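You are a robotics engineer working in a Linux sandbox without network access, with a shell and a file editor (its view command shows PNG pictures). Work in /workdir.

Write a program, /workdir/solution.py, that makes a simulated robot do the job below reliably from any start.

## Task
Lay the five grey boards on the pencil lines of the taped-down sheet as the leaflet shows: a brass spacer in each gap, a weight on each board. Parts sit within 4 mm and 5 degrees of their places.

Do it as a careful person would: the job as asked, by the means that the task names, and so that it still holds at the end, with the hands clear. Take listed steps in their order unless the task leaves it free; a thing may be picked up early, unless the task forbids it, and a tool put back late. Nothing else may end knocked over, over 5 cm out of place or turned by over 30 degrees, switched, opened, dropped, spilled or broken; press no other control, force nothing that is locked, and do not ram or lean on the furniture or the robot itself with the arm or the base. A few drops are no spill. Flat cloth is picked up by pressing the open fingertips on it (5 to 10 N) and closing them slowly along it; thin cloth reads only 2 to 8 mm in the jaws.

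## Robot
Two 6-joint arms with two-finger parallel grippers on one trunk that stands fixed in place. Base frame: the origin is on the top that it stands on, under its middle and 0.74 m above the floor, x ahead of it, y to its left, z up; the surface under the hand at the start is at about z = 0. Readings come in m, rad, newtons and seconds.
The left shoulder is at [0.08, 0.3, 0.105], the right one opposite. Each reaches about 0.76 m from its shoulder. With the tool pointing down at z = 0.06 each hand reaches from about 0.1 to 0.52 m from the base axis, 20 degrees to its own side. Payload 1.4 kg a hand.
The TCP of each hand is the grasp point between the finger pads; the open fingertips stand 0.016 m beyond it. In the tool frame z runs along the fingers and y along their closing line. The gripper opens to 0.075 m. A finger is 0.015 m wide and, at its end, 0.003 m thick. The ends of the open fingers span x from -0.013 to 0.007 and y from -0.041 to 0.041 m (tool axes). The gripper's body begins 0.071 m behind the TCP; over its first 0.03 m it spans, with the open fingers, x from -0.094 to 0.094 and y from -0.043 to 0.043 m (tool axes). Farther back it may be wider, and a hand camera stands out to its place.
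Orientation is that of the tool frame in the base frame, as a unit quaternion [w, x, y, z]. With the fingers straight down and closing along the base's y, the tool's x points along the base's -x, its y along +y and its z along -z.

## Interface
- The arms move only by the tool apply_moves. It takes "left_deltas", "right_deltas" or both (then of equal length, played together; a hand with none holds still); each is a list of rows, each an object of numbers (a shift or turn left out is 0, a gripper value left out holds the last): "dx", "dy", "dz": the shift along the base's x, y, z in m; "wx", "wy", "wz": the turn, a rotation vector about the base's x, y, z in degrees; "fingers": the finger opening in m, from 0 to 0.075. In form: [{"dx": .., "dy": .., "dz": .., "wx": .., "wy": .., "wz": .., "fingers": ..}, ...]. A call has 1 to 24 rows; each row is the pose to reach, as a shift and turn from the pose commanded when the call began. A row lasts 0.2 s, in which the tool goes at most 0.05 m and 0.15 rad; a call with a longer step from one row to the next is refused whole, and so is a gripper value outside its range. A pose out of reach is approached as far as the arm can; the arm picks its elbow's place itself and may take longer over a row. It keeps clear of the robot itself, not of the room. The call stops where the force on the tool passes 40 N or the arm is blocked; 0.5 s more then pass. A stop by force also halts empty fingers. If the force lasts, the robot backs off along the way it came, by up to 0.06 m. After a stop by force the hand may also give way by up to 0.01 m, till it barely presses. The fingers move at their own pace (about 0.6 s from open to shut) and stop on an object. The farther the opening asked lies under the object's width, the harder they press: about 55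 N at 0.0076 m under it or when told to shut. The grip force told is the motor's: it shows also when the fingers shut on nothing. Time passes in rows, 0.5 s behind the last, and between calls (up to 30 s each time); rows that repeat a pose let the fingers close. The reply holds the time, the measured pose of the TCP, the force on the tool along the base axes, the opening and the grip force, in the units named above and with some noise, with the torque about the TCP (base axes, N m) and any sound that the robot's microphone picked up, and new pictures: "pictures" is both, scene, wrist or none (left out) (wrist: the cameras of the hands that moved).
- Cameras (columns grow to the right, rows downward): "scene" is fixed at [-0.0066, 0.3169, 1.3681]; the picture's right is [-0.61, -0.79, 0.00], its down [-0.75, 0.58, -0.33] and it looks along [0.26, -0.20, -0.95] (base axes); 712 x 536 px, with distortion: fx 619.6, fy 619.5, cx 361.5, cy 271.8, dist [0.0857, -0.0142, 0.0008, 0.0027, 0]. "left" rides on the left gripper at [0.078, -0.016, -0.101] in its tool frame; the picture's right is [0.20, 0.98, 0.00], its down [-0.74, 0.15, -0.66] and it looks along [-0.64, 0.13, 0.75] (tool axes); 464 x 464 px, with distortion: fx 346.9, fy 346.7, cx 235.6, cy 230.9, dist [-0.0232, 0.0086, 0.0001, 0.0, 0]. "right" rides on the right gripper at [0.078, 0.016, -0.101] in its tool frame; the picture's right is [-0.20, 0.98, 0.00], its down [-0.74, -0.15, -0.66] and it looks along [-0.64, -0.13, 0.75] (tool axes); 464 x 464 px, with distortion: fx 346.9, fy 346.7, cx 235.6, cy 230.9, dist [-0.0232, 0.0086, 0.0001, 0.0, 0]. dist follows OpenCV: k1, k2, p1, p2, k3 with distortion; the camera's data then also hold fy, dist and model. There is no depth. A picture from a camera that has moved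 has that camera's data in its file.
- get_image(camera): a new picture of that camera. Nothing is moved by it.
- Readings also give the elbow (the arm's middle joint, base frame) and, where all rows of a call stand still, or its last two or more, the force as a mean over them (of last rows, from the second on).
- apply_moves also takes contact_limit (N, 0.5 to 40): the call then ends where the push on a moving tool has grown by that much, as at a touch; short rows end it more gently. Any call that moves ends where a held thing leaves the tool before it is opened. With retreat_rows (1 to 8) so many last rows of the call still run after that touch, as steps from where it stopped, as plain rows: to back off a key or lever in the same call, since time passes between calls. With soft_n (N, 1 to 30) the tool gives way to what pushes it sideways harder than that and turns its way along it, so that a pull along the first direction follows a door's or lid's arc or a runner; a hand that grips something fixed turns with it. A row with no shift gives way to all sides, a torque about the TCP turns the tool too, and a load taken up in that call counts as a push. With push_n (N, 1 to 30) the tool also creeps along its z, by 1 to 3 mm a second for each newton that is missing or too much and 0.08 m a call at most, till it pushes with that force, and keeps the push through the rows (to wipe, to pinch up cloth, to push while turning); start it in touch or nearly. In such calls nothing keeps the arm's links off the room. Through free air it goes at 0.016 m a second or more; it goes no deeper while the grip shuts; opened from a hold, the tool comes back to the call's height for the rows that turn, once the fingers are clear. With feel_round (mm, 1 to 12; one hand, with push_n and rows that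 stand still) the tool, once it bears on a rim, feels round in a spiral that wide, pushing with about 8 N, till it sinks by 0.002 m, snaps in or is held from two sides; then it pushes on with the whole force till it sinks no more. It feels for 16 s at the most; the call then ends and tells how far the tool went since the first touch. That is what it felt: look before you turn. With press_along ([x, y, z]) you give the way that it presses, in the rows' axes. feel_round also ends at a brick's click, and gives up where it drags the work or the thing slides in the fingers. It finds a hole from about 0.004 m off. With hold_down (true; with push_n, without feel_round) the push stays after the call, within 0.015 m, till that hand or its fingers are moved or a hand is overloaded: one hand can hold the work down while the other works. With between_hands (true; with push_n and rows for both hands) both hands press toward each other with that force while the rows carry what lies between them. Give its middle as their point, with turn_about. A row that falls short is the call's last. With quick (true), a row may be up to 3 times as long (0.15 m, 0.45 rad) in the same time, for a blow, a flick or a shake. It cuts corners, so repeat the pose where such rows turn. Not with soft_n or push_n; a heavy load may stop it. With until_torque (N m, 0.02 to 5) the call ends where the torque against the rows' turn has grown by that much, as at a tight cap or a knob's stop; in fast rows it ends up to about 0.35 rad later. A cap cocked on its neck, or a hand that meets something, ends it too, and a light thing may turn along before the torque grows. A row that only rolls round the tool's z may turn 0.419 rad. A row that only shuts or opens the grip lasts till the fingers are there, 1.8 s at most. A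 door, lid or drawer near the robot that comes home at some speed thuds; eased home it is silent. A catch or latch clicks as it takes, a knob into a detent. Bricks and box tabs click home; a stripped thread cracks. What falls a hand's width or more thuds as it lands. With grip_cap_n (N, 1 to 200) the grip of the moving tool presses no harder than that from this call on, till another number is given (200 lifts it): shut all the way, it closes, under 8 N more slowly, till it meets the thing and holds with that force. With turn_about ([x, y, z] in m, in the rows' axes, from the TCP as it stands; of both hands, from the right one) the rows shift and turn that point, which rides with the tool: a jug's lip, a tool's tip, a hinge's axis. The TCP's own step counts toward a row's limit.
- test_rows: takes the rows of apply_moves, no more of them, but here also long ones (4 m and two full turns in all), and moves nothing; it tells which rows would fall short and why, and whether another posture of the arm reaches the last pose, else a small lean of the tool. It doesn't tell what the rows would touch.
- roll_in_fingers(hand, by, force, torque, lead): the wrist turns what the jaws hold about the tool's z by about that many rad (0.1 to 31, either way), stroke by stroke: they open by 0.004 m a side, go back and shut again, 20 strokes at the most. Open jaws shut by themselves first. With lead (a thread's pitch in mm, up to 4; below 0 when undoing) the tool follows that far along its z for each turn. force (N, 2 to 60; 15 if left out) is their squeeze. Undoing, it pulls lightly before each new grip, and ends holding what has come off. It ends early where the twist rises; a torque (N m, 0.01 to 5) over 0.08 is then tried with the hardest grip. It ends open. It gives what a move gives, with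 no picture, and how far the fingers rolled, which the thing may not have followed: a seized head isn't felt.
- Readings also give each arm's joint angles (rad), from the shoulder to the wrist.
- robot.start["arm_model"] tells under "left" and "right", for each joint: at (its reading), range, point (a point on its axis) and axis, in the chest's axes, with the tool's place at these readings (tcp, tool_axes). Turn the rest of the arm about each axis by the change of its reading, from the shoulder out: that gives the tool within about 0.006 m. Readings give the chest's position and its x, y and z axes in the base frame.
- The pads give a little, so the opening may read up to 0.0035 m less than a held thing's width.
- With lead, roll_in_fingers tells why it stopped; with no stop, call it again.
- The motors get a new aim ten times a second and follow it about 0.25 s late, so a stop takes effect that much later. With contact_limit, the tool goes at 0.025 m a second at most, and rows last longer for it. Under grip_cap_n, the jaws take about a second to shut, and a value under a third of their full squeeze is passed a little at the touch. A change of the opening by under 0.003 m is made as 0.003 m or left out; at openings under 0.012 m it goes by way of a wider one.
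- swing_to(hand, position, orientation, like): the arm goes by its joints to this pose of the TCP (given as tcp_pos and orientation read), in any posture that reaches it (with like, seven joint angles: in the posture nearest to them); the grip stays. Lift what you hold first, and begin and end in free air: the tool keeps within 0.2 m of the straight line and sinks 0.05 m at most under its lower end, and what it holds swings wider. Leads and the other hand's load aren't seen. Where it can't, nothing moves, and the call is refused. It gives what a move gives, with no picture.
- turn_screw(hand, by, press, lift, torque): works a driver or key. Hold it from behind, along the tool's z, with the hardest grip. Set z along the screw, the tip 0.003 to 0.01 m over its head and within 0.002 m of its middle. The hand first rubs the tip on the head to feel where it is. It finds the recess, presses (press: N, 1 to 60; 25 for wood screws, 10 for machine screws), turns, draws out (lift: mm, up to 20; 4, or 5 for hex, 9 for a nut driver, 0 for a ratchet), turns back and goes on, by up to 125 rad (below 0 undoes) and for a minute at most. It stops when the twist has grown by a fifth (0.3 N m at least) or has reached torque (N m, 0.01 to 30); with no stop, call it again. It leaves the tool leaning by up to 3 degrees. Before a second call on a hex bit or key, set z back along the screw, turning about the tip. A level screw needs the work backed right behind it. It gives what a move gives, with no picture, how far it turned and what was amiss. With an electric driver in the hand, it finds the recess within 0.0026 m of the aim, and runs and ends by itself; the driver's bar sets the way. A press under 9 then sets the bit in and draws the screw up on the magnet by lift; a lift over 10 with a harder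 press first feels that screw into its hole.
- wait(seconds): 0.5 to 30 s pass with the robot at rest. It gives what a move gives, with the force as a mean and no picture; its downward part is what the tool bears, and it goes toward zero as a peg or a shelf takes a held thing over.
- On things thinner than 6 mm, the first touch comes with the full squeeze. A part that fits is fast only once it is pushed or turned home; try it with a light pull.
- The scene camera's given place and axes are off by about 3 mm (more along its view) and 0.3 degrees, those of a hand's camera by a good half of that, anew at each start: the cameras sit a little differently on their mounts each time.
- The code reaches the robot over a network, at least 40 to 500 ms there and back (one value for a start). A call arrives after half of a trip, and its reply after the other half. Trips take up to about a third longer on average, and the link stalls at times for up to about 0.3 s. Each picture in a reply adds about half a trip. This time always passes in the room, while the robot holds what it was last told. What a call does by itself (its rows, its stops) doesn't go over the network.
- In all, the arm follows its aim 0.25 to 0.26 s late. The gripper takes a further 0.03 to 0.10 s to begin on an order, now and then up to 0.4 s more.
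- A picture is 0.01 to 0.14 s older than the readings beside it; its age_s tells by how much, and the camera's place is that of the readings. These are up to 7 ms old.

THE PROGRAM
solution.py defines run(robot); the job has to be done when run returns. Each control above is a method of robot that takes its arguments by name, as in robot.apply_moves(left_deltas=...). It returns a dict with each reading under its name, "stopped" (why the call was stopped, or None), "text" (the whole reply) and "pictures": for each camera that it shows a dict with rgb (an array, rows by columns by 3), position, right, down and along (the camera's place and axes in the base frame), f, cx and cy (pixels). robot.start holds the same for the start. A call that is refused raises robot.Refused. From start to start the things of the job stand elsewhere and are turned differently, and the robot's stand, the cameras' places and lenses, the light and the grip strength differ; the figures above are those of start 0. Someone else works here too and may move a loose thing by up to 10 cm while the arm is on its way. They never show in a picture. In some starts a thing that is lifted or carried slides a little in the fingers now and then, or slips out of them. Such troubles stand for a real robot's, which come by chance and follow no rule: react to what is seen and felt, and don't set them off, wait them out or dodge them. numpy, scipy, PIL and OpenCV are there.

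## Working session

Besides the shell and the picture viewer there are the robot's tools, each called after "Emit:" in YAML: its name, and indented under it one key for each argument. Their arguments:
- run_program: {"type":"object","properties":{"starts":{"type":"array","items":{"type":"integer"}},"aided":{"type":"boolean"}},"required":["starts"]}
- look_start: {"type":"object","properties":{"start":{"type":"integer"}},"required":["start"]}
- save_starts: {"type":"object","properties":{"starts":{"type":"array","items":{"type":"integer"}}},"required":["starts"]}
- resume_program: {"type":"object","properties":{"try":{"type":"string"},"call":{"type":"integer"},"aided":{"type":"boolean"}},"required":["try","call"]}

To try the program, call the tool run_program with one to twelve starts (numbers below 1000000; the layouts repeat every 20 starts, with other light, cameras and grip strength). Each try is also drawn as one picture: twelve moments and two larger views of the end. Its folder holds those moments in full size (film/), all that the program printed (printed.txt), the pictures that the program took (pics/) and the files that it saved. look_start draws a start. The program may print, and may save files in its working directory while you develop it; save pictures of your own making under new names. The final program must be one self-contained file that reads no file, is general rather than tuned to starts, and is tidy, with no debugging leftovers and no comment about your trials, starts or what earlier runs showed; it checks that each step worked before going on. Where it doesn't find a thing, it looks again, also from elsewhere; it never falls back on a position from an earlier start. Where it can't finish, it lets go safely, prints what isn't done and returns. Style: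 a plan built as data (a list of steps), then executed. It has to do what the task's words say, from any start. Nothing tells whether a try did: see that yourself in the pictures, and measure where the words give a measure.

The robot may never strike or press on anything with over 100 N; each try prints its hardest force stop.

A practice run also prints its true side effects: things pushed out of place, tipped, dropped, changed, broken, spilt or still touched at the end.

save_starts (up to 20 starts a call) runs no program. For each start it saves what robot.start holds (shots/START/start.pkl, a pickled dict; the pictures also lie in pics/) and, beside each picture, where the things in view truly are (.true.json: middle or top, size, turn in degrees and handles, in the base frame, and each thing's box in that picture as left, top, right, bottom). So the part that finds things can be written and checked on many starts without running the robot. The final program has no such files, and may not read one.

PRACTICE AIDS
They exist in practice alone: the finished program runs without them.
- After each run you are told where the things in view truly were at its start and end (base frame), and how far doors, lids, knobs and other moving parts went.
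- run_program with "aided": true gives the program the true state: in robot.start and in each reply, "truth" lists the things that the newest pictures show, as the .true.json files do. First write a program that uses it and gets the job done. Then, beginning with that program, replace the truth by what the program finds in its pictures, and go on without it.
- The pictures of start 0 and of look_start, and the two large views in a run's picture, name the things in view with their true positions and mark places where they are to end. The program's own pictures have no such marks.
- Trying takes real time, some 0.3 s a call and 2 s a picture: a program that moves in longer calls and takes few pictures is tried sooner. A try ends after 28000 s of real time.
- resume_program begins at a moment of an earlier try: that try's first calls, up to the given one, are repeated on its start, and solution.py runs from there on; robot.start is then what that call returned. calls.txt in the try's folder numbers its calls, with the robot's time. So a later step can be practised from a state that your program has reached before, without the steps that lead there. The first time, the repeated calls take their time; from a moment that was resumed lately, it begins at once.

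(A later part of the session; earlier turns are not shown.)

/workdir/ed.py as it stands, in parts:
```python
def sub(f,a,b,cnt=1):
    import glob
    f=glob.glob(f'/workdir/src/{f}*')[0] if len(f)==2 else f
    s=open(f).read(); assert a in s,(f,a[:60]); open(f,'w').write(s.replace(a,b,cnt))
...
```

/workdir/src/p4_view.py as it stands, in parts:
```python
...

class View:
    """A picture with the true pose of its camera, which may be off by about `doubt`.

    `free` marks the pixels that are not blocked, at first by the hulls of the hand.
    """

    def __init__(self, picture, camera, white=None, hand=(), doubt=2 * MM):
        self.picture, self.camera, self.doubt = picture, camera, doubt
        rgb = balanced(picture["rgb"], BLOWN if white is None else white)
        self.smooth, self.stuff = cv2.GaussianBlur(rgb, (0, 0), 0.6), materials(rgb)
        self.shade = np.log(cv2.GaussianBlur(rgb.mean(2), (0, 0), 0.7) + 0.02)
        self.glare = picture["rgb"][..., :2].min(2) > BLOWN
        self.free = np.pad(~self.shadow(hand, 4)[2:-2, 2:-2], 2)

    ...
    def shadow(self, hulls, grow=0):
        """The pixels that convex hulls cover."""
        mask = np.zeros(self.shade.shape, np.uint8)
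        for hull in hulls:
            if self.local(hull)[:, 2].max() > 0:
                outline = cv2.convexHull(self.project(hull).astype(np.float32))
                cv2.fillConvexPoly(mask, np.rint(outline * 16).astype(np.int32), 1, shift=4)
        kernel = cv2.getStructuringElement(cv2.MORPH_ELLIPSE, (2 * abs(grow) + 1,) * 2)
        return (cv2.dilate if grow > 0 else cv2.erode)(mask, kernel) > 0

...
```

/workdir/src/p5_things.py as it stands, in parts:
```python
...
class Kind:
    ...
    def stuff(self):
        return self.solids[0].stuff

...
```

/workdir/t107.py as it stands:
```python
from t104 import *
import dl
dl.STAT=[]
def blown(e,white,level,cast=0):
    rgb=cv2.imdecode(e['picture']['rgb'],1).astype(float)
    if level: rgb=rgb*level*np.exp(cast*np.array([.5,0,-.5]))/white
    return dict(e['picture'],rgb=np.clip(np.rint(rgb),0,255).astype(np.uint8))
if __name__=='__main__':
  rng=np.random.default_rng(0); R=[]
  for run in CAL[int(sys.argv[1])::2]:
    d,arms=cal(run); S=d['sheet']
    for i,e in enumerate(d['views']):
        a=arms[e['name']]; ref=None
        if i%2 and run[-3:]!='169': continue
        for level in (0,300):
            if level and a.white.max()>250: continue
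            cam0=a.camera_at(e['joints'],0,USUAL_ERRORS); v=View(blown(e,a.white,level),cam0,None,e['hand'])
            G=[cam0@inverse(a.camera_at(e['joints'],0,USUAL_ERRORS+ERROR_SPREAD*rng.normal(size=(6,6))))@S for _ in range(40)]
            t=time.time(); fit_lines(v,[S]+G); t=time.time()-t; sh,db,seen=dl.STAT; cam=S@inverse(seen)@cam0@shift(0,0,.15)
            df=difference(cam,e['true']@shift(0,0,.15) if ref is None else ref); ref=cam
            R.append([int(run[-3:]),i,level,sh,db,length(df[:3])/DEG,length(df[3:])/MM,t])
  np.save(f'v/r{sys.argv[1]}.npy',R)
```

```bash
cd /workdir && cat src/p2_arm.py; cat dev_log.py dev_x.py
```

```text
# ---------------------------------------------------------------- the arms

JOINT_LOW = np.array([-2.583, -1.536, 0.3, -1.536, 0.035, -2.059])
JOINT_HIGH = np.array([3.019, 2.059, 3.054, 1.536, 3.107, 2.059])
SHOULDER = np.array([0.02, 0, 0.105])
UPPER_ARM, FOREARM, WRIST_LINK = 0.264, np.array([0.245, 0, 0.06]), 0.074
WRIST_TO_TCP = np.array([0.044, 0, 0.1663])
LINK_MASSES = (1.4, 1.0, 0.45, 0.4, 0.7)
WIDEST = 0.075
HOME = np.array([0, 25, 75, 80, 90, 0]) * DEG  # here the readings tell the true place of the tool

# Ways in which the true arm differs from its readings: usual value and spread.
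ARM_ERRORS = {
    "offset": (np.zeros(6), np.array([1, 0.5, 0.5, 2.5, 2, 3.5]) * DEG),
    "flex": (np.array([0, 0.045, 0.11, 0.2, 0.13, 0]) * DEG,
             np.array([0.001, 0.03, 0.04, 0.1, 0.1, 0.1]) * DEG),
    "play": (np.array([0, 0.18, 0, 0.03, 0.1, 0.04]) * DEG,
             np.array([0.001, 0.1, 0.05, 0.06, 0.06, 0.05]) * DEG),
    "lag": (np.array([-0.07, 0, -0.01, -0.02, 0, -0.035]) * DEG, np.full(6, 0.03 * DEG)),
    "stand": (np.array([-0.1 * DEG, -0.7 * DEG, 0, 0, 0, 0]),
              np.array([0.3 * DEG, 0.45 * DEG, 0.01 * DEG, 7 * MM, 7 * MM, 3 * MM])),
    "mount": (np.zeros(6), np.array([0.18 * DEG] * 3 + [1.5 * MM, 1.5 * MM, 2.2 * MM])),
}
USUAL_ERRORS, ERROR_SPREAD = (np.array(column) for column in zip(*ARM_ERRORS.values()))
SIGHTING_NOISE = np.array([0.12 * DEG] * 3 + [0.45 * MM] * 3)
# How far (rad) a joint's aim leads before the joint breaks loose, and its N m per rad.
STICTION = np.array([3, 7, 6, 4.5, 5, 7]) * 1e-3
STIFFNESS = np.array([80, 80, 80, 40, 10, 10])


def forward(side, joints):
    """Tool pose, joint places and joint axes of an arm, reckoned from its foot."""
    swing = about(Z, -side * joints[..., 0])
    pitches = np.cumsum(joints[..., 1:4] - [0, np.pi / 2, np.pi / 2], axis=-1)
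    upper, fore, link = (swing @ about(Y, pitches[..., i]) for i in range(3))
    shoulder = swing @ SHOULDER
    elbow = shoulder + UPPER_ARM * upper[..., 2]
    knuckle = elbow + fore @ FOREARM
    wrist = knuckle - WRIST_LINK * link[..., 2]
    hand = (link @ about(X, side * (joints[..., 4] - np.pi / 2))
            @ about(Z, side * joints[..., 5]) @ DOWN)
    places = np.stack([shoulder, shoulder, elbow, knuckle, wrist, wrist], axis=-2)
    axes = np.stack([-side * swing[..., 2], swing[..., 1], swing[..., 1], swing[..., 1],
                     side * link[..., 0], -side * hand[..., 2]], axis=-2)
    return pose(hand, wrist + hand @ WRIST_TO_TCP), places, axes


def backward(side, tool):
    """Joint angles for tool poses, and how much stretch of the arm they leave."""
    wrist = tool[..., :3, 3] - tool[..., :3, :3] @ WRIST_TO_TCP - SHOULDER[2] * Z
    bearing = np.arctan2(wrist[..., 1], wrist[..., 0])
    hand = about(Z, -bearing) @ tool[..., :3, :3] @ DOWN
    pitch = np.arctan2(hand[..., 0, 2], hand[..., 2, 2])
    out = length(wrist[..., :2]) - SHOULDER[0] + WRIST_LINK * np.sin(pitch)
    up = wrist[..., 2] + WRIST_LINK * np.cos(pitch)
    span, a, b = np.hypot(out, up), UPPER_ARM, length(FOREARM)
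    shoulder = np.arctan2(out, up) - np.arccos(
        np.clip((a * a + span * span - b * b) / (2 * a * span), -1, 1))
    elbow = np.arctan2(FOREARM[2], FOREARM[0]) + np.arccos(
        np.clip((span * span - a * a - b * b) / (2 * a * b), -1, 1))
    joints = np.stack([-side * bearing, shoulder, elbow, pitch + np.pi - shoulder - elbow,
                       np.pi / 2 - side * np.arcsin(np.clip(hand[..., 1, 2], -1, 1)),
                       side * np.arctan2(hand[..., 1, 0], hand[..., 1, 1])], axis=-1)
    return joints, a + b - span


def bent(side, joints, bend):
    """The joints after a change, of 0.15 rad at most, that moves the tool as `bend` would."""
    target, change = bend @ forward(side, joints)[0], 0
    for _ in range(3):
        tool, places, axes = forward(side, joints + change)
        slopes = np.concatenate([axes, np.cross(axes, tool[..., None, :3, 3] - places)], axis=-1)
        normal = slopes @ np.swapaxes(slopes, -1, -2) + 1e-4 * np.eye(6)
        change += np.linalg.solve(normal, slopes @ difference(target, tool)[..., None])[..., 0]
        change *= 0.15 / np.maximum(np.abs(change).max(-1, keepdims=True), 0.15)
    return joints + change


def gravity_torques(side, joints, load):
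    tool, places, axes = forward(side, joints)
    middles = [(places[..., i, :] + places[..., i + 1, :]) / 2 for i in (1, 2, 3)]
    middles += [places[..., 4, :], places[..., 5, :] + tool[..., :3, :3] @ [0.012, 0, 0.07],
                tool[..., :3, 3]]
    torques = np.zeros(joints.shape)
    for last, (mass, middle) in enumerate(zip(LINK_MASSES + (load,), middles), start=2):
        moment = np.cross(middle[..., None, :] - places, -9.81 * mass * Z)
        torques[..., :last] += (moment * axes).sum(-1)[..., :last]
    return torques


def camera_pose(picture):
    axes = np.array([picture["right"], picture["down"], picture["along"]]).T
    return pose(Rotation.from_matrix(axes).as_matrix(), picture["position"])


class Arm:
    """One arm. It takes and gives true poses, and makes up for the friction in its joints."""

    def __init__(self, robot, name):
        self.robot, self.name = robot, name
        self.side = 1 if name == "left" else -1
        self.foot = shift(0.06, 0.3 * self.side, 0)
        self.errors, self.sightings = USUAL_ERRORS.copy(), []
        self.doubt = np.diag(ERROR_SPREAD.ravel() ** 2)
        self.trim = np.zeros(6)
        self.holding = self.held = None  # a thing, and its pose in the tool frame
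        self.white = self.sight = None  # the paper's colour in its pictures, and their free field
        self.read(robot.start)
        self.nominal_mount = (inverse(self.foot @ forward(self.side, self.joints)[0])
                              @ camera_pose(robot.start["pictures"][name]))

    def read(self, reply, aim=None):
        w, x, y, z = reply[self.name + "_orientation"]
        tool = pose(Rotation.from_quat([x, y, z, w]).as_matrix(), reply[self.name + "_tcp_pos"])
        self.aim, self.width = aim, reply[self.name + "_width"]
        self.note(tool)

    def note(self, reading):
        """Take in the tool's pose as the motors tell it."""
        self.joints = backward(self.side, inverse(self.foot) @ reading)[0]
        self.aim = self.joints if self.aim is None else self.aim
        self.tool = self.tool_at(self.joints, self.aim - self.joints)
        if self.holding:
            self.holding.pose = self.tool @ self.held

    @property
    def load(self):
        return self.holding.kind.mass if self.holding else 0.0

    # From readings to true poses and back.

    def true_joints(self, joints, push, errors):
        """Where the joints truly stand at some readings; `push` is how far their aims lead."""
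        offset, flex, play, lag, stand = errors[:5]

        def slackened(joints, load):
            torques = gravity_torques(self.side, joints, load)
            return joints + offset + flex * torques + play * np.tanh(torques / 0.05)

        lean = pose(turn(stand[:3]))
        back = forward(self.side, HOME)[0] - lean @ forward(self.side, slackened(HOME, 0))[0]
        return bent(self.side, slackened(joints, self.load) + lag * np.tanh(push / 1e-3),
                    shift(back[:3, 3]) @ lean)

    def stand(self, errors):
        return shift(errors[4, 3:]) @ self.foot

    def tool_at(self, joints, push=0.0, errors=None):
        errors = self.errors if errors is None else errors
        return self.stand(errors) @ forward(self.side, self.true_joints(joints, push, errors))[0]

    def mount(self, errors=None):
        """The camera's pose in the tool frame."""
        return nudged(self.nominal_mount, (self.errors if errors is None else errors)[5])

    def solve(self, tool):
        """Joint readings for true tool poses, and how far (rad) each keeps from a limit."""
        def leeway(joints):
            return np.minimum(joints - JOINT_LOW, JOINT_HIGH - joints).min(-1)

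        true, stretch = backward(self.side, inverse(self.stand(self.errors)) @ tool)
        joints = true - self.errors[0]
        near = (stretch > 0) & (leeway(joints) > -0.2)
        for _ in range(4 * near.any()):
            joints[near] += true[near] - self.true_joints(joints[near], 0.0, self.errors)
        return joints, np.minimum(leeway(joints), 8 * stretch)

    def camera_at(self, joints, push, errors):
        return self.tool_at(joints, push, errors) @ self.mount(errors)

    def calibrate(self, camera):
        """Take in that the camera is now seen to have this true pose."""
        self.sightings.append((self.joints, self.aim - self.joints, camera))
        joints, pushes, cameras = (np.array(column) for column in zip(*self.sightings))
        ahead = shift(0, 0, 0.15)

        def misfit(scaled):
            errors = USUAL_ERRORS + scaled.reshape(-1, 6) * ERROR_SPREAD
            reckoned = self.camera_at(joints, pushes, errors)
            return (difference(reckoned @ ahead, cameras @ ahead) / SIGHTING_NOISE).ravel()

        scaled = ((self.errors - USUAL_ERRORS) / ERROR_SPREAD).ravel()
        ones = np.eye(scaled.size)
        for _ in range(3):
            now = misfit(scaled)
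            slopes = np.array([misfit(scaled + 1e-3 * one) - now for one in ones]).T / 1e-3
            weights = 1 / (1 + (now / 3) ** 2) if len(joints) > 5 else np.ones(now.size)
            certainty = slopes.T * weights @ slopes + ones
            scaled = scaled - np.linalg.solve(certainty, slopes.T * weights @ now + scaled)
        self.errors = USUAL_ERRORS + scaled.reshape(-1, 6) * ERROR_SPREAD
        self.doubt = np.linalg.inv(certainty) * np.outer(ERROR_SPREAD, ERROR_SPREAD)
        self.tool = self.tool_at(self.joints, self.aim - self.joints)

    # Moving.

    def send(self, aims, fingers=None, step=0.04, **options):
        """Command the joints through these aims, in rows that are short enough."""
        rows, last = [], self.aim
        for aim in aims:
            for count in itertools.count(1):
                part = np.linspace(last, aim, count + 1)
                tools = forward(self.side, part)[0]
                steps = difference(tools[1:], tools[:-1])
                if length(steps[:, 3:]).max() < step and length(steps[:, :3]).max() < 0.14:
                    break
            rows += list(part[1:])
            last = aim
        for first in range(0, len(rows), 24):
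            part = np.array(rows[first:first + 24])
            steps = difference(forward(self.side, part)[0], forward(self.side, self.aim)[0])
            names = ("wx", "wy", "wz", "dx", "dy", "dz")
            deltas = [dict(zip(names, (row / ([DEG] * 3 + [1] * 3)).tolist())) for row in steps]
            if fingers is not None:
                deltas = [dict(row, fingers=float(fingers)) for row in deltas]
            try:
                reply = self.robot.apply_moves(**{self.name + "_deltas": deltas}, **options)
            except self.robot.Refused as refusal:
                raise Trouble(f"a move of the {self.name} arm was refused ({refusal})") from None
            stopped = reply["stopped"] or ("out of reach" in reply["text"] and "out of reach")
            self.read(reply, None if stopped else part[-1])
            if stopped:
                raise Trouble(f"the {self.name} arm stopped short ({stopped})")

    def sag(self, joints):
        """How far the joints' aims have to lead to bear the load."""
        empty, laden = (gravity_torques(self.side, joints, load) for load in (0, self.load))
        return (empty - laden) / STIFFNESS + self.trim

    def follow(self, path, **options):
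        """Pass through joint readings; each joint's aim leads by its friction."""
        path = np.array(path)
        leads = STICTION / 2 * np.tanh(np.diff(path, axis=0, prepend=[self.joints]) / 2e-3)
        self.send(path + leads + self.sag(path), **options)

    def postures(self, tools):
        joints, room = self.solve(np.asarray(tools))
        if room.min() < 0.005:
            raise Trouble(f"the {self.name} arm cannot reach there")
        return joints

    def glide(self, tool, step=0.012, **options):
        """Move the tool in a straight line."""
        self.follow(self.postures(line(self.tool, tool, step)), **options)

    def ease(self, tools, shake=1.8, rest=8, **options):
        """Move through poses while a fading shake keeps the joints from sticking."""
        path = self.postures([*tools, *[tools[-1]] * rest])
        rows = np.arange(len(path))
        sizes = np.interp(rows - len(path), [-rest - 2, -2, -1], [shake, 0.5, 0])
        shakes = np.outer(sizes * (-1) ** rows, STICTION * [1, 1, 1, -1, 1, 1])
        self.send(path + shakes + self.sag(path), **options)

    def settle(self, tool, within=1.5 * MM, **options):
        """Come to rest at a pose in free air, and learn what the aims need for that."""
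        for _ in range(4):
            self.ease(line(self.tool, tool, 0.008), **options)
            miss = length(difference(tool, self.tool)[3:])
            if miss < 0.012:
                lack = self.postures(tool) - self.joints
                self.trim = np.clip(self.trim + 0.6 * lack, -0.03, 0.03)
            if miss < within:
                break
        if miss > within + 4 * MM:
            self.trim = np.zeros(6)
            raise Trouble(f"the {self.name} hand is held up by something")

    def grip(self, fingers, **options):
        self.send([self.aim] * 2, fingers=fingers, **options)

    def relax(self):
        """Stop pressing on whatever the tool touches."""
        self.send([self.joints + self.trim])




import pickle, time, traceback
LOG=[]; EV=[]; STATE={}
def note(*a):
    EV.append(' '.join(str(x) for x in a)); open('events.txt','a').write('%5d %6.0f '%(STATE['robot'].n,STATE['robot'].t)+EV[-1]+'\n')
class Spy:
    def __init__(s,r): s.r=r; s.start=r.start; s.n=0; s.t=0; s.truth=None
    def __getattr__(s,k):
        if k.startswith('__'): raise AttributeError(k)
        f=getattr(s.r,k)
        if k=='Refused': return f
        def g(**kw):
            r=f(**kw); s.n+=1; s.t=r.get('t',s.t) or s.t
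            if k=='get_image': s.truth=r.get('truth')
            odd=[l for l in r['text'].split('\n') if not l.startswith(('t:','left_','right_','chest','left joints allow','right joints allow','stops so far'))] if k!='get_image' else []
            if odd or r.get('stopped'): note('STOP' if r.get('stopped') else 'TEXT',r.get('stopped'),' | '.join(odd)[:400],r.get('left_width'),r.get('right_width'))
            s.last=r
            return r
        return g
    def __reduce__(s): return (int,())
def keep(v,arm=None):
    job=STATE.get('job'); v.index=len(LOG)
    LOG.append(dict(tag=STATE.get('tag'),picture=dict(v.picture,rgb=cv2.imencode('.png',v.picture['rgb'])[1]),camera=v.camera,hand=v.hand_hulls,name=arm.name if arm else 'scene',white=None if arm is None else arm.white,
      joints=None if arm is None else arm.joints,aim=None if arm is None else arm.aim,tool=None if arm is None else arm.tool,width=None if arm is None else arm.width,truth=STATE['robot'].truth,call=STATE['robot'].n,
      things=[(t.kind.name,t.pose.copy(),t.laid,arm is not None and t is arm.holding) for t in job.room.things] if job and job.room else []))
_vi=View.__init__
def _init(s,picture,camera,white=None,hand=(),doubt=2*MM): _vi(s,picture,camera,white,hand,doubt); s.hand_hulls=hand
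View.__init__=_init
_hv=hand_view
def hand_view(arm):
    v=_hv(arm); keep(v,arm); return v
_sv=scene_view
def scene_view(arms,white=None):
    v=_sv(arms,white); keep(v); LOG[-1]['white']=white; return v
def f1(v,k=1e3): return '['+' '.join('%.1f'%(x*k) for x in v)+']'
def wrap(name,after=None,tag=True):
    f=globals()[name]
    def g(*a,**k):
        old=STATE.get('tag')
        if tag: STATE['tag']=name
        try: r=f(*a,**k)
        finally: STATE['tag']=old
        if after: after(r,*a,**k)
        return r
    globals()[name]=g
def _fit(r,thing,views,spread,reach=0.012,pivot=None):
    if STATE.get('tag')=='locate' or STATE.get('tag')=='put' and (reach==0.005 or r[1]>0.55):
        d=difference(r[0],thing.pose); note('  fit',STATE['tag'],thing.kind.name,[v.index for v in views],'%.2f'%r[1],f1(d[3:]),f1(d[:3],1/DEG))
    STATE.setdefault('fits',[]).append((STATE.get('tag'),thing.kind.name,[v.index for v in views],thing.pose,r[0],r[1])) if STATE.get('tag') in('locate','put') else 0
wrap('fit',_fit,False)
def _sight(r,room,arm):
    LOG[-1]['drift']=r[1]
wrap('sight',_sight,False)
wrap('calibrate',lambda r,room,arm:note('calibrated',arm.name,len(LOG)))
wrap('look_round',lambda r,room,*a:note('stock',len(LOG),' '.join(sorted(t.kind.name[0]+t.kind.name.split()[-1][:2] for t in room.things))))
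wrap('best_move',lambda m,*a:note('MOVE',m.thing.kind.name,f1(m.thing.middle),m.arm.name,'cost %.0f'%m.cost,'tilt %.0f'%(np.arccos(min(1,-m.tool[2,2]))/DEG),'w',m.grip.width,'final' if m.final else 'relay'))
wrap('locate'); wrap('put',lambda r,room,arm,*a:note('  put')); wrap('pick',lambda r,room,m:note('  picked, width',m.arm.width)); wrap('push',lambda r,room,arm,thing,grip,out,end:note('  pushed',arm.name,out,'tilt %.0f'%(np.arccos(min(1,-(end@grip.tool)[2,2]))/DEG),'miss [] []'))
_ease=Arm.ease
def ease(s,tools,shake=1.8,rest=8,**o):
    _ease(s,tools,shake,rest,**o); STATE.setdefault('ease',[]).append((s.name,STATE.get('tag'),s.load,shake,rest,tools[-1],s.tool,s.postures(tools[-1]),s.joints,s.aim,s.trim.copy(),STATE['robot'].n))
Arm.ease=ease
_adv=Job.advance
def checkpoint(job):
    STATE.setdefault('points',{})[STATE['robot'].n]=pickle.dumps(dict(sheet=job.room.sheet,white=job.room.white,full=np.packbits(job.room.full),things=[(t.kind.name,t.pose,t.laid,t.measured) for t in job.room.things],looks=[PLAN.index(r) for r in job.looks],
        parts={PLAN.index(k):job.room.things.index(t) for k,t in job.layout.parts.items()},
        arms=[{k:v for k,v in a.__dict__.items() if k not in('robot','sight','holding')} for a in job.arms],sights=[(dict(a.sight.picture,rgb=None),np.packbits(a.sight.free)) for a in job.arms]))
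def advance(s,step):
    checkpoint(s); note('ADVANCE',str(step)[4:]); _adv(s,step)
_me=Job.measure
def measure(s,thing):
    _me(s,thing); L=s.layout
    for step in [k for k,t in L.parts.items() if t is thing]:
        g=L.goal(step); d=difference(inverse(g)@nearest_like(L.parts[step],g),np.eye(4)); note('  => fault %.2f'%L.miss(step),f1(d[3:]),f1(d[:3],1/DEG))
Job.advance=advance; Job.measure=measure
_rev=Job.review
def review(s):
    checkpoint(s); note('REVIEW'); _rev(s); note('flagged',*[PLAN.index(k) for k,t in s.layout.parts.items() if not t.laid])
Job.review=review
_print=print
def print(*a):
    import sys; e=sys.exc_info()[1]; note('PRINT',*a)
    if e is not None and not isinstance(e,Trouble): note('CRASH',traceback.format_exc()[-1500:])
_ji=Job.__init__
def _jinit(s,robot): _ji(s,robot); STATE['job']=s
Job.__init__=_jinit
def restore(job,blob):
    d=pickle.loads(blob); KK={k.name:k for k in GRIPS}
    for a,e,(p,free) in zip(job.arms,d['arms'],d['sights']):
        a.__dict__.update(e); a.sight=View(dict(p,rgb=np.zeros((464,464,3),np.uint8)),np.eye(4)); a.sight.free=np.unpackbits(free)[:464*464].reshape(464,464)>0
    job.room=Room(d['sheet'],job.arms,d['white']); job.room.full=np.unpackbits(d['full'])[:job.room.full.size].reshape(ROOM_CELLS)>0
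    job.room.things=[Thing(KK[n],*e) for n,*e in d['things']]; job.looks={PLAN[w] for w in d['looks']}; job.layout=Layout(d['sheet']); job.layout.parts={PLAN[k]:job.room.things[i] for k,i in d['parts'].items()}
_tr=travel
def travel(room,arm,goal,fingers=None):
    try: _tr(room,arm,goal,fingers)
    except NoWay:
        note('NOWAY',arm.name,f1(arm.joints,1/DEG),f1(goal,1/DEG)); STATE.setdefault('noway',[]).append(dict(name=arm.name,joints=arm.joints,goal=goal,full=np.packbits(room.full),things=[(t.kind.name,t.pose,t.laid) for t in room.things],held=arm.held if arm.holding else None)); raise
RESUME=None; UPTO=None
_run=run
def run(robot):
    spy=STATE['robot']=Spy(robot)
    if UPTO: del PLAN[UPTO:]
    if RESUME:
        import base64,zlib; call,blob=min(RESUME.items(),key=lambda e:abs(e[0]-robot.start['t']))[1]; _ex=Job.execute; Job.execute=lambda s,plan:(restore(s,zlib.decompress(base64.b64decode(blob))),_ex(s,plan)); spy.n=call
        if not spy.start.get('pictures') or 'left' not in spy.start['pictures'] or 'right' not in spy.start['pictures']:
            fake=dict(right=[1,0,0],down=[0,1,0],along=[0,0,1],position=[0,0,0]); spy.start=dict(spy.start,pictures=dict(left=fake,right=fake))
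    try: _run(spy)
    except Exception: note('CRASH',traceback.format_exc()[-1500:]); _print('crash')
    finally:
        job=STATE['job']; note('END',len(LOG),'views')
        data=dict(views=LOG,noway=STATE.get('noway'),fits=STATE.get('fits'),ease=STATE.get('ease'),points=STATE.get('points'),sheet=job.room.sheet if job.room else None,things=[(t.kind.name,t.pose,t.laid) for t in job.room.things] if job.room else [])
        for a in job.arms: data[a.name]=dict(errors=a.errors,sightings=a.sightings,mount=a.nominal_mount,white=a.white)
        pickle.dump(data,open('data.pkl','wb'))
        import gzip; pickle.dump(dict(data,views=[dict(e,picture=dict(e['picture'],rgb=None)) for e in LOG]),gzip.open('small.gz','wb'))
TRIES=10
```

View /workdir/v/a.png

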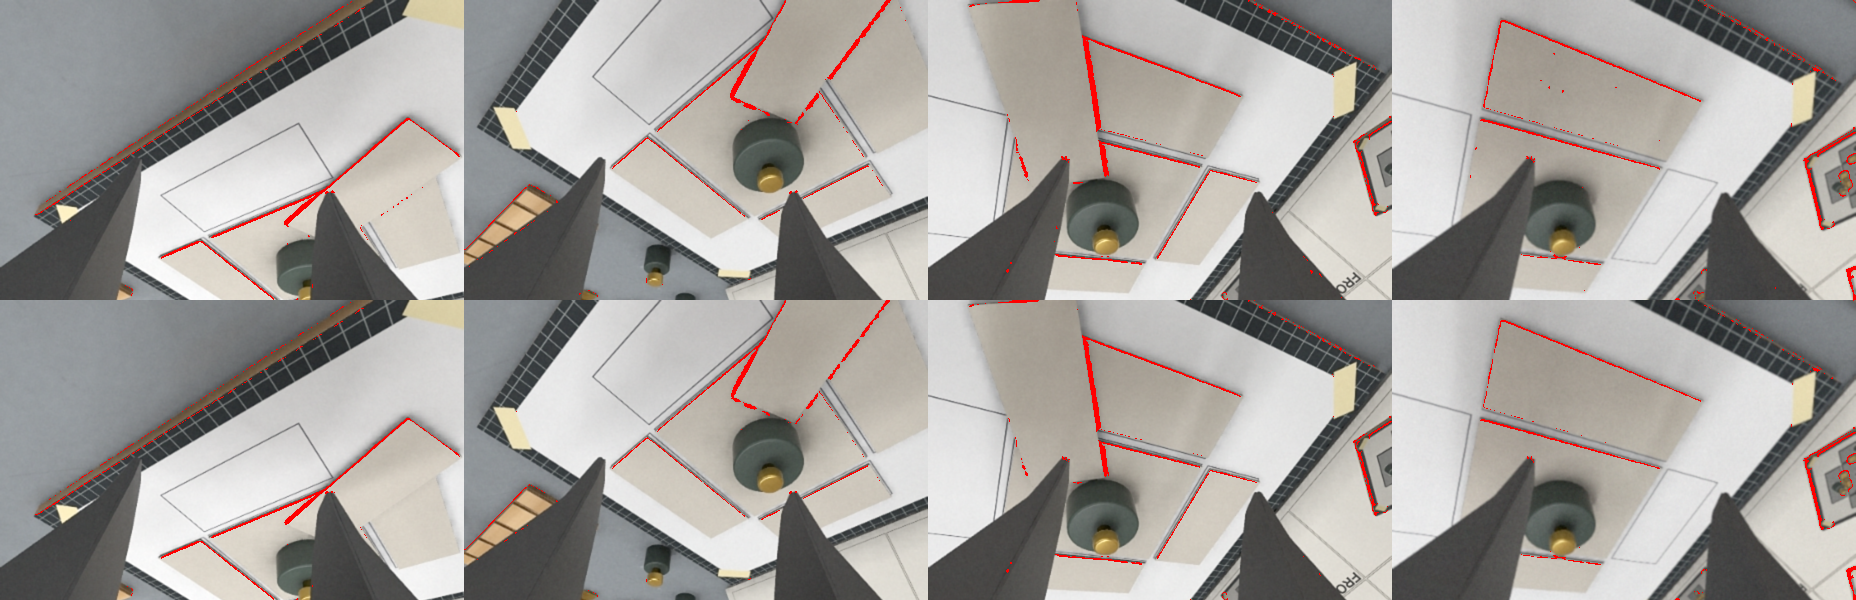

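```bash
cd /workdir && export OMP_NUM_THREADS=1 && python t121.py; cat t116.py t117.py ed.py; ls runs/029*/data.pkl runs/024*/data.pkl 2>/dev/null | wc -l; ls runs/029*/data.pkl
```

```text
[0.11 0.7  7.06]
[0.13 0.84 6.64]
[0.12 0.82 9.32]
[0.19 1.   1.79]
[[0.   0.   0.   0.1  0.22]
 [1.72 1.93 2.25 2.7  3.37]]
noisy [[225.0, 1.0, 0.221329927444458, 2.5757084784100037], [227.0, 1.0, 0.20682364702224731, 2.1549166231813013], [246.0, 0.0, 0.20042359828948975, 2.2400256894208717], [272.0, 1.0, 0.19693821668624878, 2.561305108845669], [219.0, 1.0, 0.19580721855163574, 2.066061113700968], [245.0, 1.0, 0.18040835857391357, 2.306156407450687]]
blurred [[260.0, 1.0, 0.16, 1.72], [249.0, 0.0, 0.07, 1.73], [243.0, 0.0, 0.0, 1.76], [232.0, 1.0, 0.0, 1.76], [245.0, 0.0, 0.0, 1.82], [13.0, 0.0, 0.0, 1.82]]
from t107 import *
import dl
def replay(run,d,arms,i,level,cast,skip):
    e=d['views'][i]; a=arms[e['name']]; a.tool=e['tool']; room=Room.__new__(Room); room.sheet=d['sheet']
    room.things=[Thing(KK[n],p,l) for n,p,l,h in e['things']]
    w=a.white if not level else level*np.exp(cast*np.array([.5,0,-.5]))
    dl.hand_view=lambda arm:View(blown(e,a.white,level,cast),e['camera'],w,e['hand'])
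    return room,*sight(room,a)
if __name__=='__main__':
  R=[]
  for run in sys.argv[2:]:
    d=data(run); arms={a.name:a for a in mkarms(int(run[-3:]),d)}
    for tag,kn,idx,p0,p1,b in d['fits']:
        if tag!='locate': continue
        for k,(level,cast) in enumerate(((0,0),(300,-.1),(300,.12))):
            V=[]
            for i in idx: room,v,drift=replay(run,d,arms,i,level,cast,0); V.append(v)
            th=min([t for t in room.things if t.kind.name==kn],key=lambda t:length(t.pose[:3,3]-p0[:3,3])); V[-1].doubt=.1*MM; on=room.ground(th.middle)>0
            fr,bo=fit(th,unblocked(room,V,th),rest_spread(th.kind,.004 if not on else .002 if th.kind is SPACER else .0003),.012)
            v.e=d['views'][i]; v.W=toworld(d['sheet'],int(run[-3:])); tt=truething(v,th.kind,th.middle)
            if tt is None: continue
            m=bbmid(Thing(th.kind,fr)); dv=carried(drift,m)-m
            if not k: m0,dv0=m,dv
            R.append([int(run[-3:]),idx[0],list(KK).index(kn),on,k,b,bo,length((bbmid(Thing(th.kind,p1))-bbmid(tt))[:2])*1e3,length((m-bbmid(tt))[:2])*1e3,length(m-m0)*1e3,length(dv-dv0)*1e3])
    dl._D.clear()
  np.save(f'v/r{sys.argv[1]}.npy',R)
import numpy as np
np.set_printoptions(precision=2,suppress=True,linewidth=170)
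R=np.vstack([np.load('v/r0.npy'),np.load('v/r1.npy')]); P=lambda x,q=(50,90,100):np.percentile(x,q)
for on in(0,1):
  for k in range(3):
    r=R[(R[:,3]==on)&(R[:,4]==k)]
    if not k: print('old',len(r),P(r[:,5],(0,10,50)),P(r[:,7]))
    print(on,k,'borne',P(r[:,6],(0,10,50)),'err',P(r[:,8]),'vs plain',P(r[:,9]),'drift',P(r[:,10]))
print(R[(R[:,6]<.55)|(R[:,9]>1.3)][:14])
def sub(f,a,b,cnt=1):
    import glob
    f=glob.glob(f'/workdir/src/{f}*')[0] if len(f)==2 else f
    s=open(f).read(); assert a in s,(f,a[:60]); open(f,'w').write(s.replace(a,b,cnt))
def func(f,name,new):
    """replace a top-level def/class (or method if name starts with a dot)"""
    import glob,re
    f=glob.glob(f'/workdir/src/{f}*')[0]; s=open(f).read(); ind='    ' if name[0]=='.' else ''
    m=re.search(r'^(%s@.*\n)*%s(def|class) %s\b'%(ind,ind,name.lstrip('.')),s,re.M); assert m,(f,name)
    e=re.search(r'\n\n+(?=%s)'%(r' {0,4}\S' if ind else r'\S'),s[m.end():]); end=m.end()+e.start() if e else len(s.rstrip('\n'))
    if not new.strip(): s=s[:m.start()]+s[end:].lstrip('\n')
    else: s=s[:m.start()]+new.strip('\n')+s[end:]
    open(f,'w').write(s)
11
runs/029_start162/data.pkl
runs/029_start164/data.pkl
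runs/029_start165/data.pkl
runs/029_start166/data.pkl
runs/029_start167/data.pkl
runs/029_start169/data.pkl
runs/029_start170/data.pkl
runs/029_start171/data.pkl
runs/029_start173/data.pkl
runs/029_start174/data.pkl
runs/029_start178/data.pkl
```

```bash
cd /workdir && cat src/p3_room.py
```

```text
# ---------------------------------------------------------------- shapes

@dataclass
class Solid:
    """An upright box or cylinder in a thing's frame; `size` is x, y (or diameter) and height."""
    size: tuple
    bottom: float = 0.0
    round: bool = False
    stuff: str = ""
    bevel: float = 0.0

    @cached_property
    def corners(self):
        x, y, height = self.size
        ring = (about(Z, np.arange(24) * 15 * DEG) @ X * x / 2 if self.round
                else grid([-x / 2, x / 2], [-y / 2, y / 2], [0]))
        return np.vstack([ring + self.bottom * Z, ring + (self.bottom + height) * Z])

    @cached_property
    def kernel(self):
        """The corners of what is left when the surface is taken off as deep as the bevel."""
        size = np.array(self.size) - 2 * self.bevel
        return Solid(size, self.bottom + self.bevel, self.round).corners

    def distance(self, points):
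        beyond = np.abs(points - (self.bottom + self.size[2] / 2) * Z) - np.array(self.size) / 2
        if self.round:
            beyond[..., :2] = (length(points[..., :2]) - self.size[0] / 2)[..., None] - [0, 1]
        return length(np.maximum(beyond, 0)) + np.minimum(beyond.max(-1), 0)


# Cross-sections of a finger: tool z, inner and outer face (from the pad), back and front edge.
FINGER = np.array([[16, 0, 3.2, -7.5, 6.5], [-13, 0.5, 8.5, -25, 6.5],
                   [-50, 3, 27, -68, 6], [-66, 4, 28, -88, 6]]) * MM
# Balls round the rest of the left hand, which the right one mirrors: tool x, y, z and radius.
HAND_BALLS = np.vstack([
    grid([-0.079, -0.056, -0.032, -0.009], np.linspace(-0.035, 0.035, 4), [-0.083], [0.016]),
    grid([-0.044], [0], [-0.115, -0.145, -0.175], [0.036]),
    [[0.02, 0, -0.112, 0.02], [0.05, -0.008, -0.112, 0.02], [0.083, -0.018, -0.108, 0.024]]])


def fingertips(tool, width):
    """The corners of the two fingertips."""
    outer = width / 2 + FINGER[0, 2]
    return carried(tool, grid(FINGER[0, 3:], [-outer, outer], FINGER[0, :1]))


def finger_hulls(width):
    """Corners of convex pieces that make up the two fingers."""
    for sign in (-1, 1):
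        sections = [grid([back, front], sign * (width / 2 + np.array([inner, outer])), [z])
                    for z, inner, outer, back, front in FINGER]
        yield from (np.vstack(pair) for pair in zip(sections, sections[1:]))


def hand_balls(side, width, stations=(16, 7, -3, -13, -25, -37, -50, -66)):
    """Balls (x, y, z, radius) on the hand; the farther from the tips, the more margin."""
    balls = [HAND_BALLS * [1, side, 1, 1]]
    for z in np.array(stations) * MM:
        inner, outer, back, front = (np.interp(-z, -FINGER[:, 0], c) for c in FINGER.T[1:])
        across = np.linspace(back, front, int((front - back) / 0.016) + 2)
        faces = width / 2 + np.array([inner, outer])
        balls.append(grid(across, np.r_[-faces, faces], [z], [0.04 * (FINGER[0, 0] - z)]))
    return np.vstack(balls)


def own_gap(arm, joints, balls):
    """How far balls on a hand keep from the shoulder and the upper arm that carry it."""
    tools, places, _ = forward(arm.side, joints)
    points, shoulder, elbow = carried(tools, balls[:, :3]), places[:, None, 1], places[:, None, 2]
    away = np.minimum(from_segment(points, shoulder, elbow) - 0.032,
                      length(points - shoulder) - 0.045)
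    return (away - balls[:, 3]).min(1)


def balls_on(hulls):
    """Points (x, y, z, 0) on the corners of hulls and midway between them."""
    corners = [hull[::len(hull) // 16 + 1] for hull in hulls]
    points = np.vstack([(hull[:, None] + hull)[np.triu_indices(len(hull))] / 2 for hull in corners])
    cells = np.unique(np.rint(points / 0.012), axis=0, return_index=True)[1]
    return np.c_[points[cells], np.zeros(len(cells))]


# ---------------------------------------------------------------- the room

SHEET_HEIGHT, PAPER, MAT = 0.012, 0.29, 0.32
MAT_BLOCK = Solid((MAT, MAT, 0.1), -0.1)
# The table's edges as seen from the sheet; walls and shelves may stand at the far and left ones.
TABLE_NEAR, TABLE_FAR, TABLE_LEFT = -0.44, 0.375, 0.55
WALL_BLOCK = Solid((2, 2, 2), -1)
STAND_POST = Solid((0.08, 0.08, 1.4), round=True)
ARM_BASE = [Solid((0.1, 0.1, 0.14), round=True), Solid((0.085, 0.205, 0.035))]
CELL, ROOM_CORNER, ROOM_CELLS = 0.01, np.array([-0.15, -0.75, 0.055]), (105, 151, 30)
LOW_CLUTTER, TALL_CLUTTER = 0.13, 0.3
FIXTURES = 0.04  # holders and racks up to this high may stand anywhere on the table
TOUCH = 1000


class Room:
    """What the arms have to keep clear of: known things, and space not yet seen to be free."""

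    def __init__(self, sheet, arms, white=None):
        self.sheet, self.things = sheet, []
        self.white = white  # the paper's colour in the scene camera's pictures
        self.fixed = [(sheet, MAT_BLOCK), (np.eye(4), STAND_POST)]
        self.fixed += [(sheet @ shift(TABLE_FAR + 1, 0, 0), WALL_BLOCK),
                       (sheet @ shift(0, TABLE_LEFT + 1.02, 0), WALL_BLOCK)]
        self.fixed += [(arm.foot, solid) for arm in arms for solid in ARM_BASE]
        cells = ROOM_CORNER + CELL * grid(*map(np.arange, ROOM_CELLS))
        beyond = carried(inverse(sheet), cells)[:, 0] > MAT / 2
        low = cells[:, 2] < np.where(beyond, TALL_CLUTTER, LOW_CLUTTER)
        self.full = (low & (self.ground(cells) == 0)).reshape(ROOM_CELLS)

    def ground(self, points):
        """The height of the table or the sheet under points."""
        local = carried(inverse(self.sheet), points)
        return SHEET_HEIGHT * (np.abs(local[..., :2]).max(-1) < MAT / 2)

    def clear_away(self, free):
        """Take cells out of the unseen space, and with them all that would float above them."""
        self.full[self.full] = ~free
        self.full = np.logical_and.accumulate(self.full, axis=2)
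        self.__dict__.pop("depth", None)

    @property
    def unseen(self):
        return ROOM_CORNER + CELL * np.argwhere(self.full)

    @cached_property
    def depth(self):
        """How deep each cell lies in unseen space (below zero: how far from it)."""
        return CELL * np.where(self.full, ndimage.distance_transform_edt(self.full) - 0.5,
                               0.5 - ndimage.distance_transform_edt(~self.full))

    def clearance(self, points, ignore=None):
        """How far points keep from the table and from all that is known."""
        solids = self.fixed + [(thing.pose, solid) for thing in self.things
                               if thing is not ignore for solid in thing.kind.solids]
        least = points[..., 2].copy()
        low, high = points.min(-2), points.max(-2)
        for frame, solid in solids:
            place = frame[:3, 3]
            near = length(place - np.clip(place, low, high)) < length(solid.size) + 0.06
            away = solid.distance(carried(inverse(frame), points[near]))
            least[near] = np.minimum(least[near], away)
        return least

    def intrusion(self, points, radii):
        """How far sets of balls reach into unseen space, with a margin."""
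        cells = np.moveaxis((points - ROOM_CORNER) / CELL, -1, 0)
        depth = ndimage.map_coordinates(self.depth, cells, order=1, mode="nearest")
        under = np.maximum(ROOM_CORNER[2] - 0.03 - points[..., 2], 0)
        return np.maximum(depth - under + radii + 0.006, 0).max(-1)

    def risk(self, arm, joints, width, load=(), ignore=None, margin=0.02, floor=0.0):
        """A cost for each of some postures; it is over TOUCH where the arm would touch."""
        balls = np.vstack([hand_balls(arm.side, width), *load])
        tools, places, axes = forward(arm.side, arm.true_joints(joints, 0.0, arm.errors))
        places = carried(arm.stand(arm.errors), places)
        elbow, knuckle, wrist = (places[:, None, i] for i in (2, 3, 4))
        links = np.hstack([knuckle + np.linspace(0, 1, 6)[:, None] * (elbow - knuckle),
                           wrist + 0.07 * arm.side * axes[:, None, 4]])
        points = np.hstack([carried(arm.stand(arm.errors) @ tools, balls[:, :3]), links])
        depths, radii = np.vstack([balls[:, 2:], [[-1, 0.04]] * 7]).T
        other_arm = carried(arm.foot, forward(arm.side, rest_posture(arm))[1][1:3]) * [1, -1, 1]
        berths = radii + np.where(depths < -0.15, 0.075, 0.05)
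        other_gap = (from_segment(points, *other_arm) - berths).min(1)
        away, tips = self.clearance(points, ignore) - radii, depths > -0.02
        gaps = np.stack([away[:, tips].min(1) / (0.4 * margin), away[:, ~tips].min(1) / margin,
                         np.minimum(own_gap(arm, joints, balls) / 0.04, other_gap / 0.05)])
        lowest = np.maximum(floor, FIXTURES * (depths < -0.045) * (self.ground(points) == 0))
        lowness = np.maximum(lowest + radii - points[..., 2], 0).max(1)
        inward = 0.135 - length((wrist[:, 0] - arm.foot[:3, 3])[:, :2])  # there it errs the most
        return ([20, 20, 40] @ np.clip(1 - gaps, 0, 2) ** 2 + TOUCH * (gaps.min(0) < 0)
                + 1000 * (self.intrusion(points, radii) + lowness) + 200 * inward.clip(0))


# ---------------------------------------------------------------- ways through the room

TUCKED = np.array([-32, 114, 84, 90, 0]) * DEG  # drawn in like this, an arm swings past the post


def raised(arm, joints, rise):
    """A posture above this one; the tool tilts and draws in or out as far as the arm demands."""
    tool = arm.tool_at(joints)
    out = unit((tool[:3, 3] - arm.foot[:3, 3]) * [1, 1, 0])
    tilt, back = grid(np.arange(0, 61, 6) * DEG, np.arange(-4, 8) * 0.02).T
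    steps = np.hstack([np.outer(tilt, np.cross(out, Z)), rise * Z - np.outer(back, out)])
    postures, slack = arm.solve(nudged(tool, steps))
    cramp = np.maximum(0.02 - own_gap(arm, postures, hand_balls(arm.side, arm.width)), 0)
    costs = tilt + 8 * np.abs(back) + 40 * cramp + 100 * (slack < 0.05)
    return postures[costs.argmin()] if slack.max() > 0.05 else joints


def best_way(room, arm, goal, width):
    """The lowest clear path of joint readings to a posture, and its cost."""
    load = balls_on(arm.holding.hulls(inverse(arm.tool))) if arm.holding else ()
    ends = np.array([arm.joints, goal])
    heights = arm.tool_at(ends)[:, 2, 3]

    def risk(joints):
        return room.risk(arm, joints, width, load, arm.holding, floor=0.05)

    at_ends, options = risk(ends), []
    for level in (0, 0.085, 0.115, 0.15, 0.2, 0.26, 0.33):
        if level and level <= heights.min():
            continue
        above = [raised(arm, joints, level - height) if level > height else joints
                 for joints, height in zip(ends, heights)]
        for detour in ([], [rest_posture(arm, 20 * DEG)], [[end[0], *TUCKED] for end in ends]):
            corners = np.array([ends[0], above[0], *detour, above[1], goal])
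            samples = np.vstack([np.linspace(a, b, int(np.abs(b - a).max() / 0.04) + 2)
                                 for a, b in zip(corners, corners[1:])])
            risks = risk(samples)
            excused = at_ends * np.exp(-(length(samples[:, None] - ends) / 0.25) ** 4)
            excess = np.maximum(risks - excused.max(1), 0).max()
            steps = length(np.diff(corners, axis=0))
            cost = excess + risks.mean() + 10 * level + 5 * len(detour)
            options.append((cost, corners[1:][steps > 0]))
            if excess < 5:
                break
        if options[-1][0] < 10 * level + 1:
            break
    return min(options, key=lambda option: option[0])


def travel(room, arm, goal, fingers=None):
    cost, path = best_way(room, arm, goal, max(arm.width, fingers or 0))
    if cost > 0.9 * TOUCH:
        raise NoWay(f"the {arm.name} arm has no clear way")
    if len(path):
        arm.trim = arm.trim / 2
        arm.follow(path, fingers=fingers)


def rest_posture(arm, bearing=75 * DEG):
    """The arm drawn in, with the hand high and turned out to its own side."""
    outward = about(Z, bearing * arm.side)
    tool = pose(outward @ about(Y, -25 * DEG) @ DOWN, outward @ [0.2, 0, 0.23])
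    return backward(arm.side, tool)[0]
```

```bash
cd /workdir && export OMP_NUM_THREADS=1 && cp -r src old/src_0104b && cat > /tmp/e.py <<'EOF'
import sys; sys.path.insert(0,'/workdir')
from ed import *
sub('p4','''class View:
    """A picture''','''def disc(radius):
    return cv2.getStructuringElement(cv2.MORPH_ELLIPSE, (2 * radius + 1,) * 2)


def seams(shade):
    """The pixels along thin dark lines, as where one board lies on another."""
    dips = cv2.morphologyEx(cv2.GaussianBlur(shade, (0, 0), 0.8), cv2.MORPH_BLACKHAT, disc(3))
    labels = ndimage.label(dips > 0.022, np.ones((3, 3)))[0]
    return ndimage.binary_dilation((labels > 0) & (np.bincount(labels.ravel())[labels] > 12))


class View:
    """A picture''')
sub('p4','''        self.glare = picture''','''        self.stuff["card"] &= ~seams(self.shade)
        self.glare = picture''')
sub('p4','''        kernel = cv2.getStructuringElement(cv2.MORPH_ELLIPSE, (2 * abs(grow) + 1,) * 2)
        return (cv2.dilate if grow > 0 else cv2.erode)(mask, kernel) > 0''','''        return (cv2.dilate if grow > 0 else cv2.erode)(mask, disc(abs(grow))) > 0''')
EOF
python /tmp/e.py && (timeout 550 python t116.py 0 029_start164 029_start173 & timeout 550 python t116.py 1 029_start174 029_start178; wait; python t117.py)
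```

```text
old 58 [0.13 0.71 0.89] [ 1.12  2.39 24.04]
0 0 borne [0.05 0.72 0.88] err [ 1.11  2.46 19.17] vs plain [0. 0. 0.] drift [0. 0. 0.]
0 1 borne [0.06 0.73 0.89] err [ 1.09  2.53 18.84] vs plain [0.03 0.13 0.39] drift [0.   0.   0.11]
0 2 borne [0.05 0.71 0.89] err [ 1.11  2.37 15.07] vs plain [0.02 0.14 4.48] drift [0.  0.  0.3]
old 105 [0.4  0.74 0.85] [0.65 1.25 3.93]
1 0 borne [0.42 0.75 0.85] err [0.61 1.11 4.32] vs plain [0. 0. 0.] drift [0. 0. 0.]
1 1 borne [0.41 0.74 0.85] err [0.59 1.14 4.4 ] vs plain [0.1  0.35 1.14] drift [0.1  0.31 1.03]
1 2 borne [0.43 0.75 0.85] err [0.6  1.09 4.33] vs plain [0.07 0.32 1.29] drift [0.06 0.19 0.94]
[[174.    76.     1.     1.     1.     0.86   0.53   0.65   1.05   0.54   0.28]
 [174.   138.     5.     0.     0.     0.56   0.53   1.53   1.42   0.     0.  ]
 [174.   138.     5.     0.     2.     0.56   0.53   1.53   1.44   0.02   0.  ]
 [178.   115.     3.     0.     0.     0.13   0.05  24.04  19.17   0.     0.  ]
 [178.   115.     3.     0.     1.     0.13   0.06  24.04  18.84   0.39   0.  ]
 [178.   115.     3.     0.     2.     0.13   0.05  24.04  15.07   4.48   0.  ]
 [178.   143.     3.     1.     0.     0.4    0.42   3.93   4.32   0.     0.  ]
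 [178.   143.     3.     1.     1.     0.4    0.41   3.93   4.4    0.3    0.18]
 [178.   143.     3.     1.     2.     0.4    0.43   3.93   4.33   0.07   0.18]]
```

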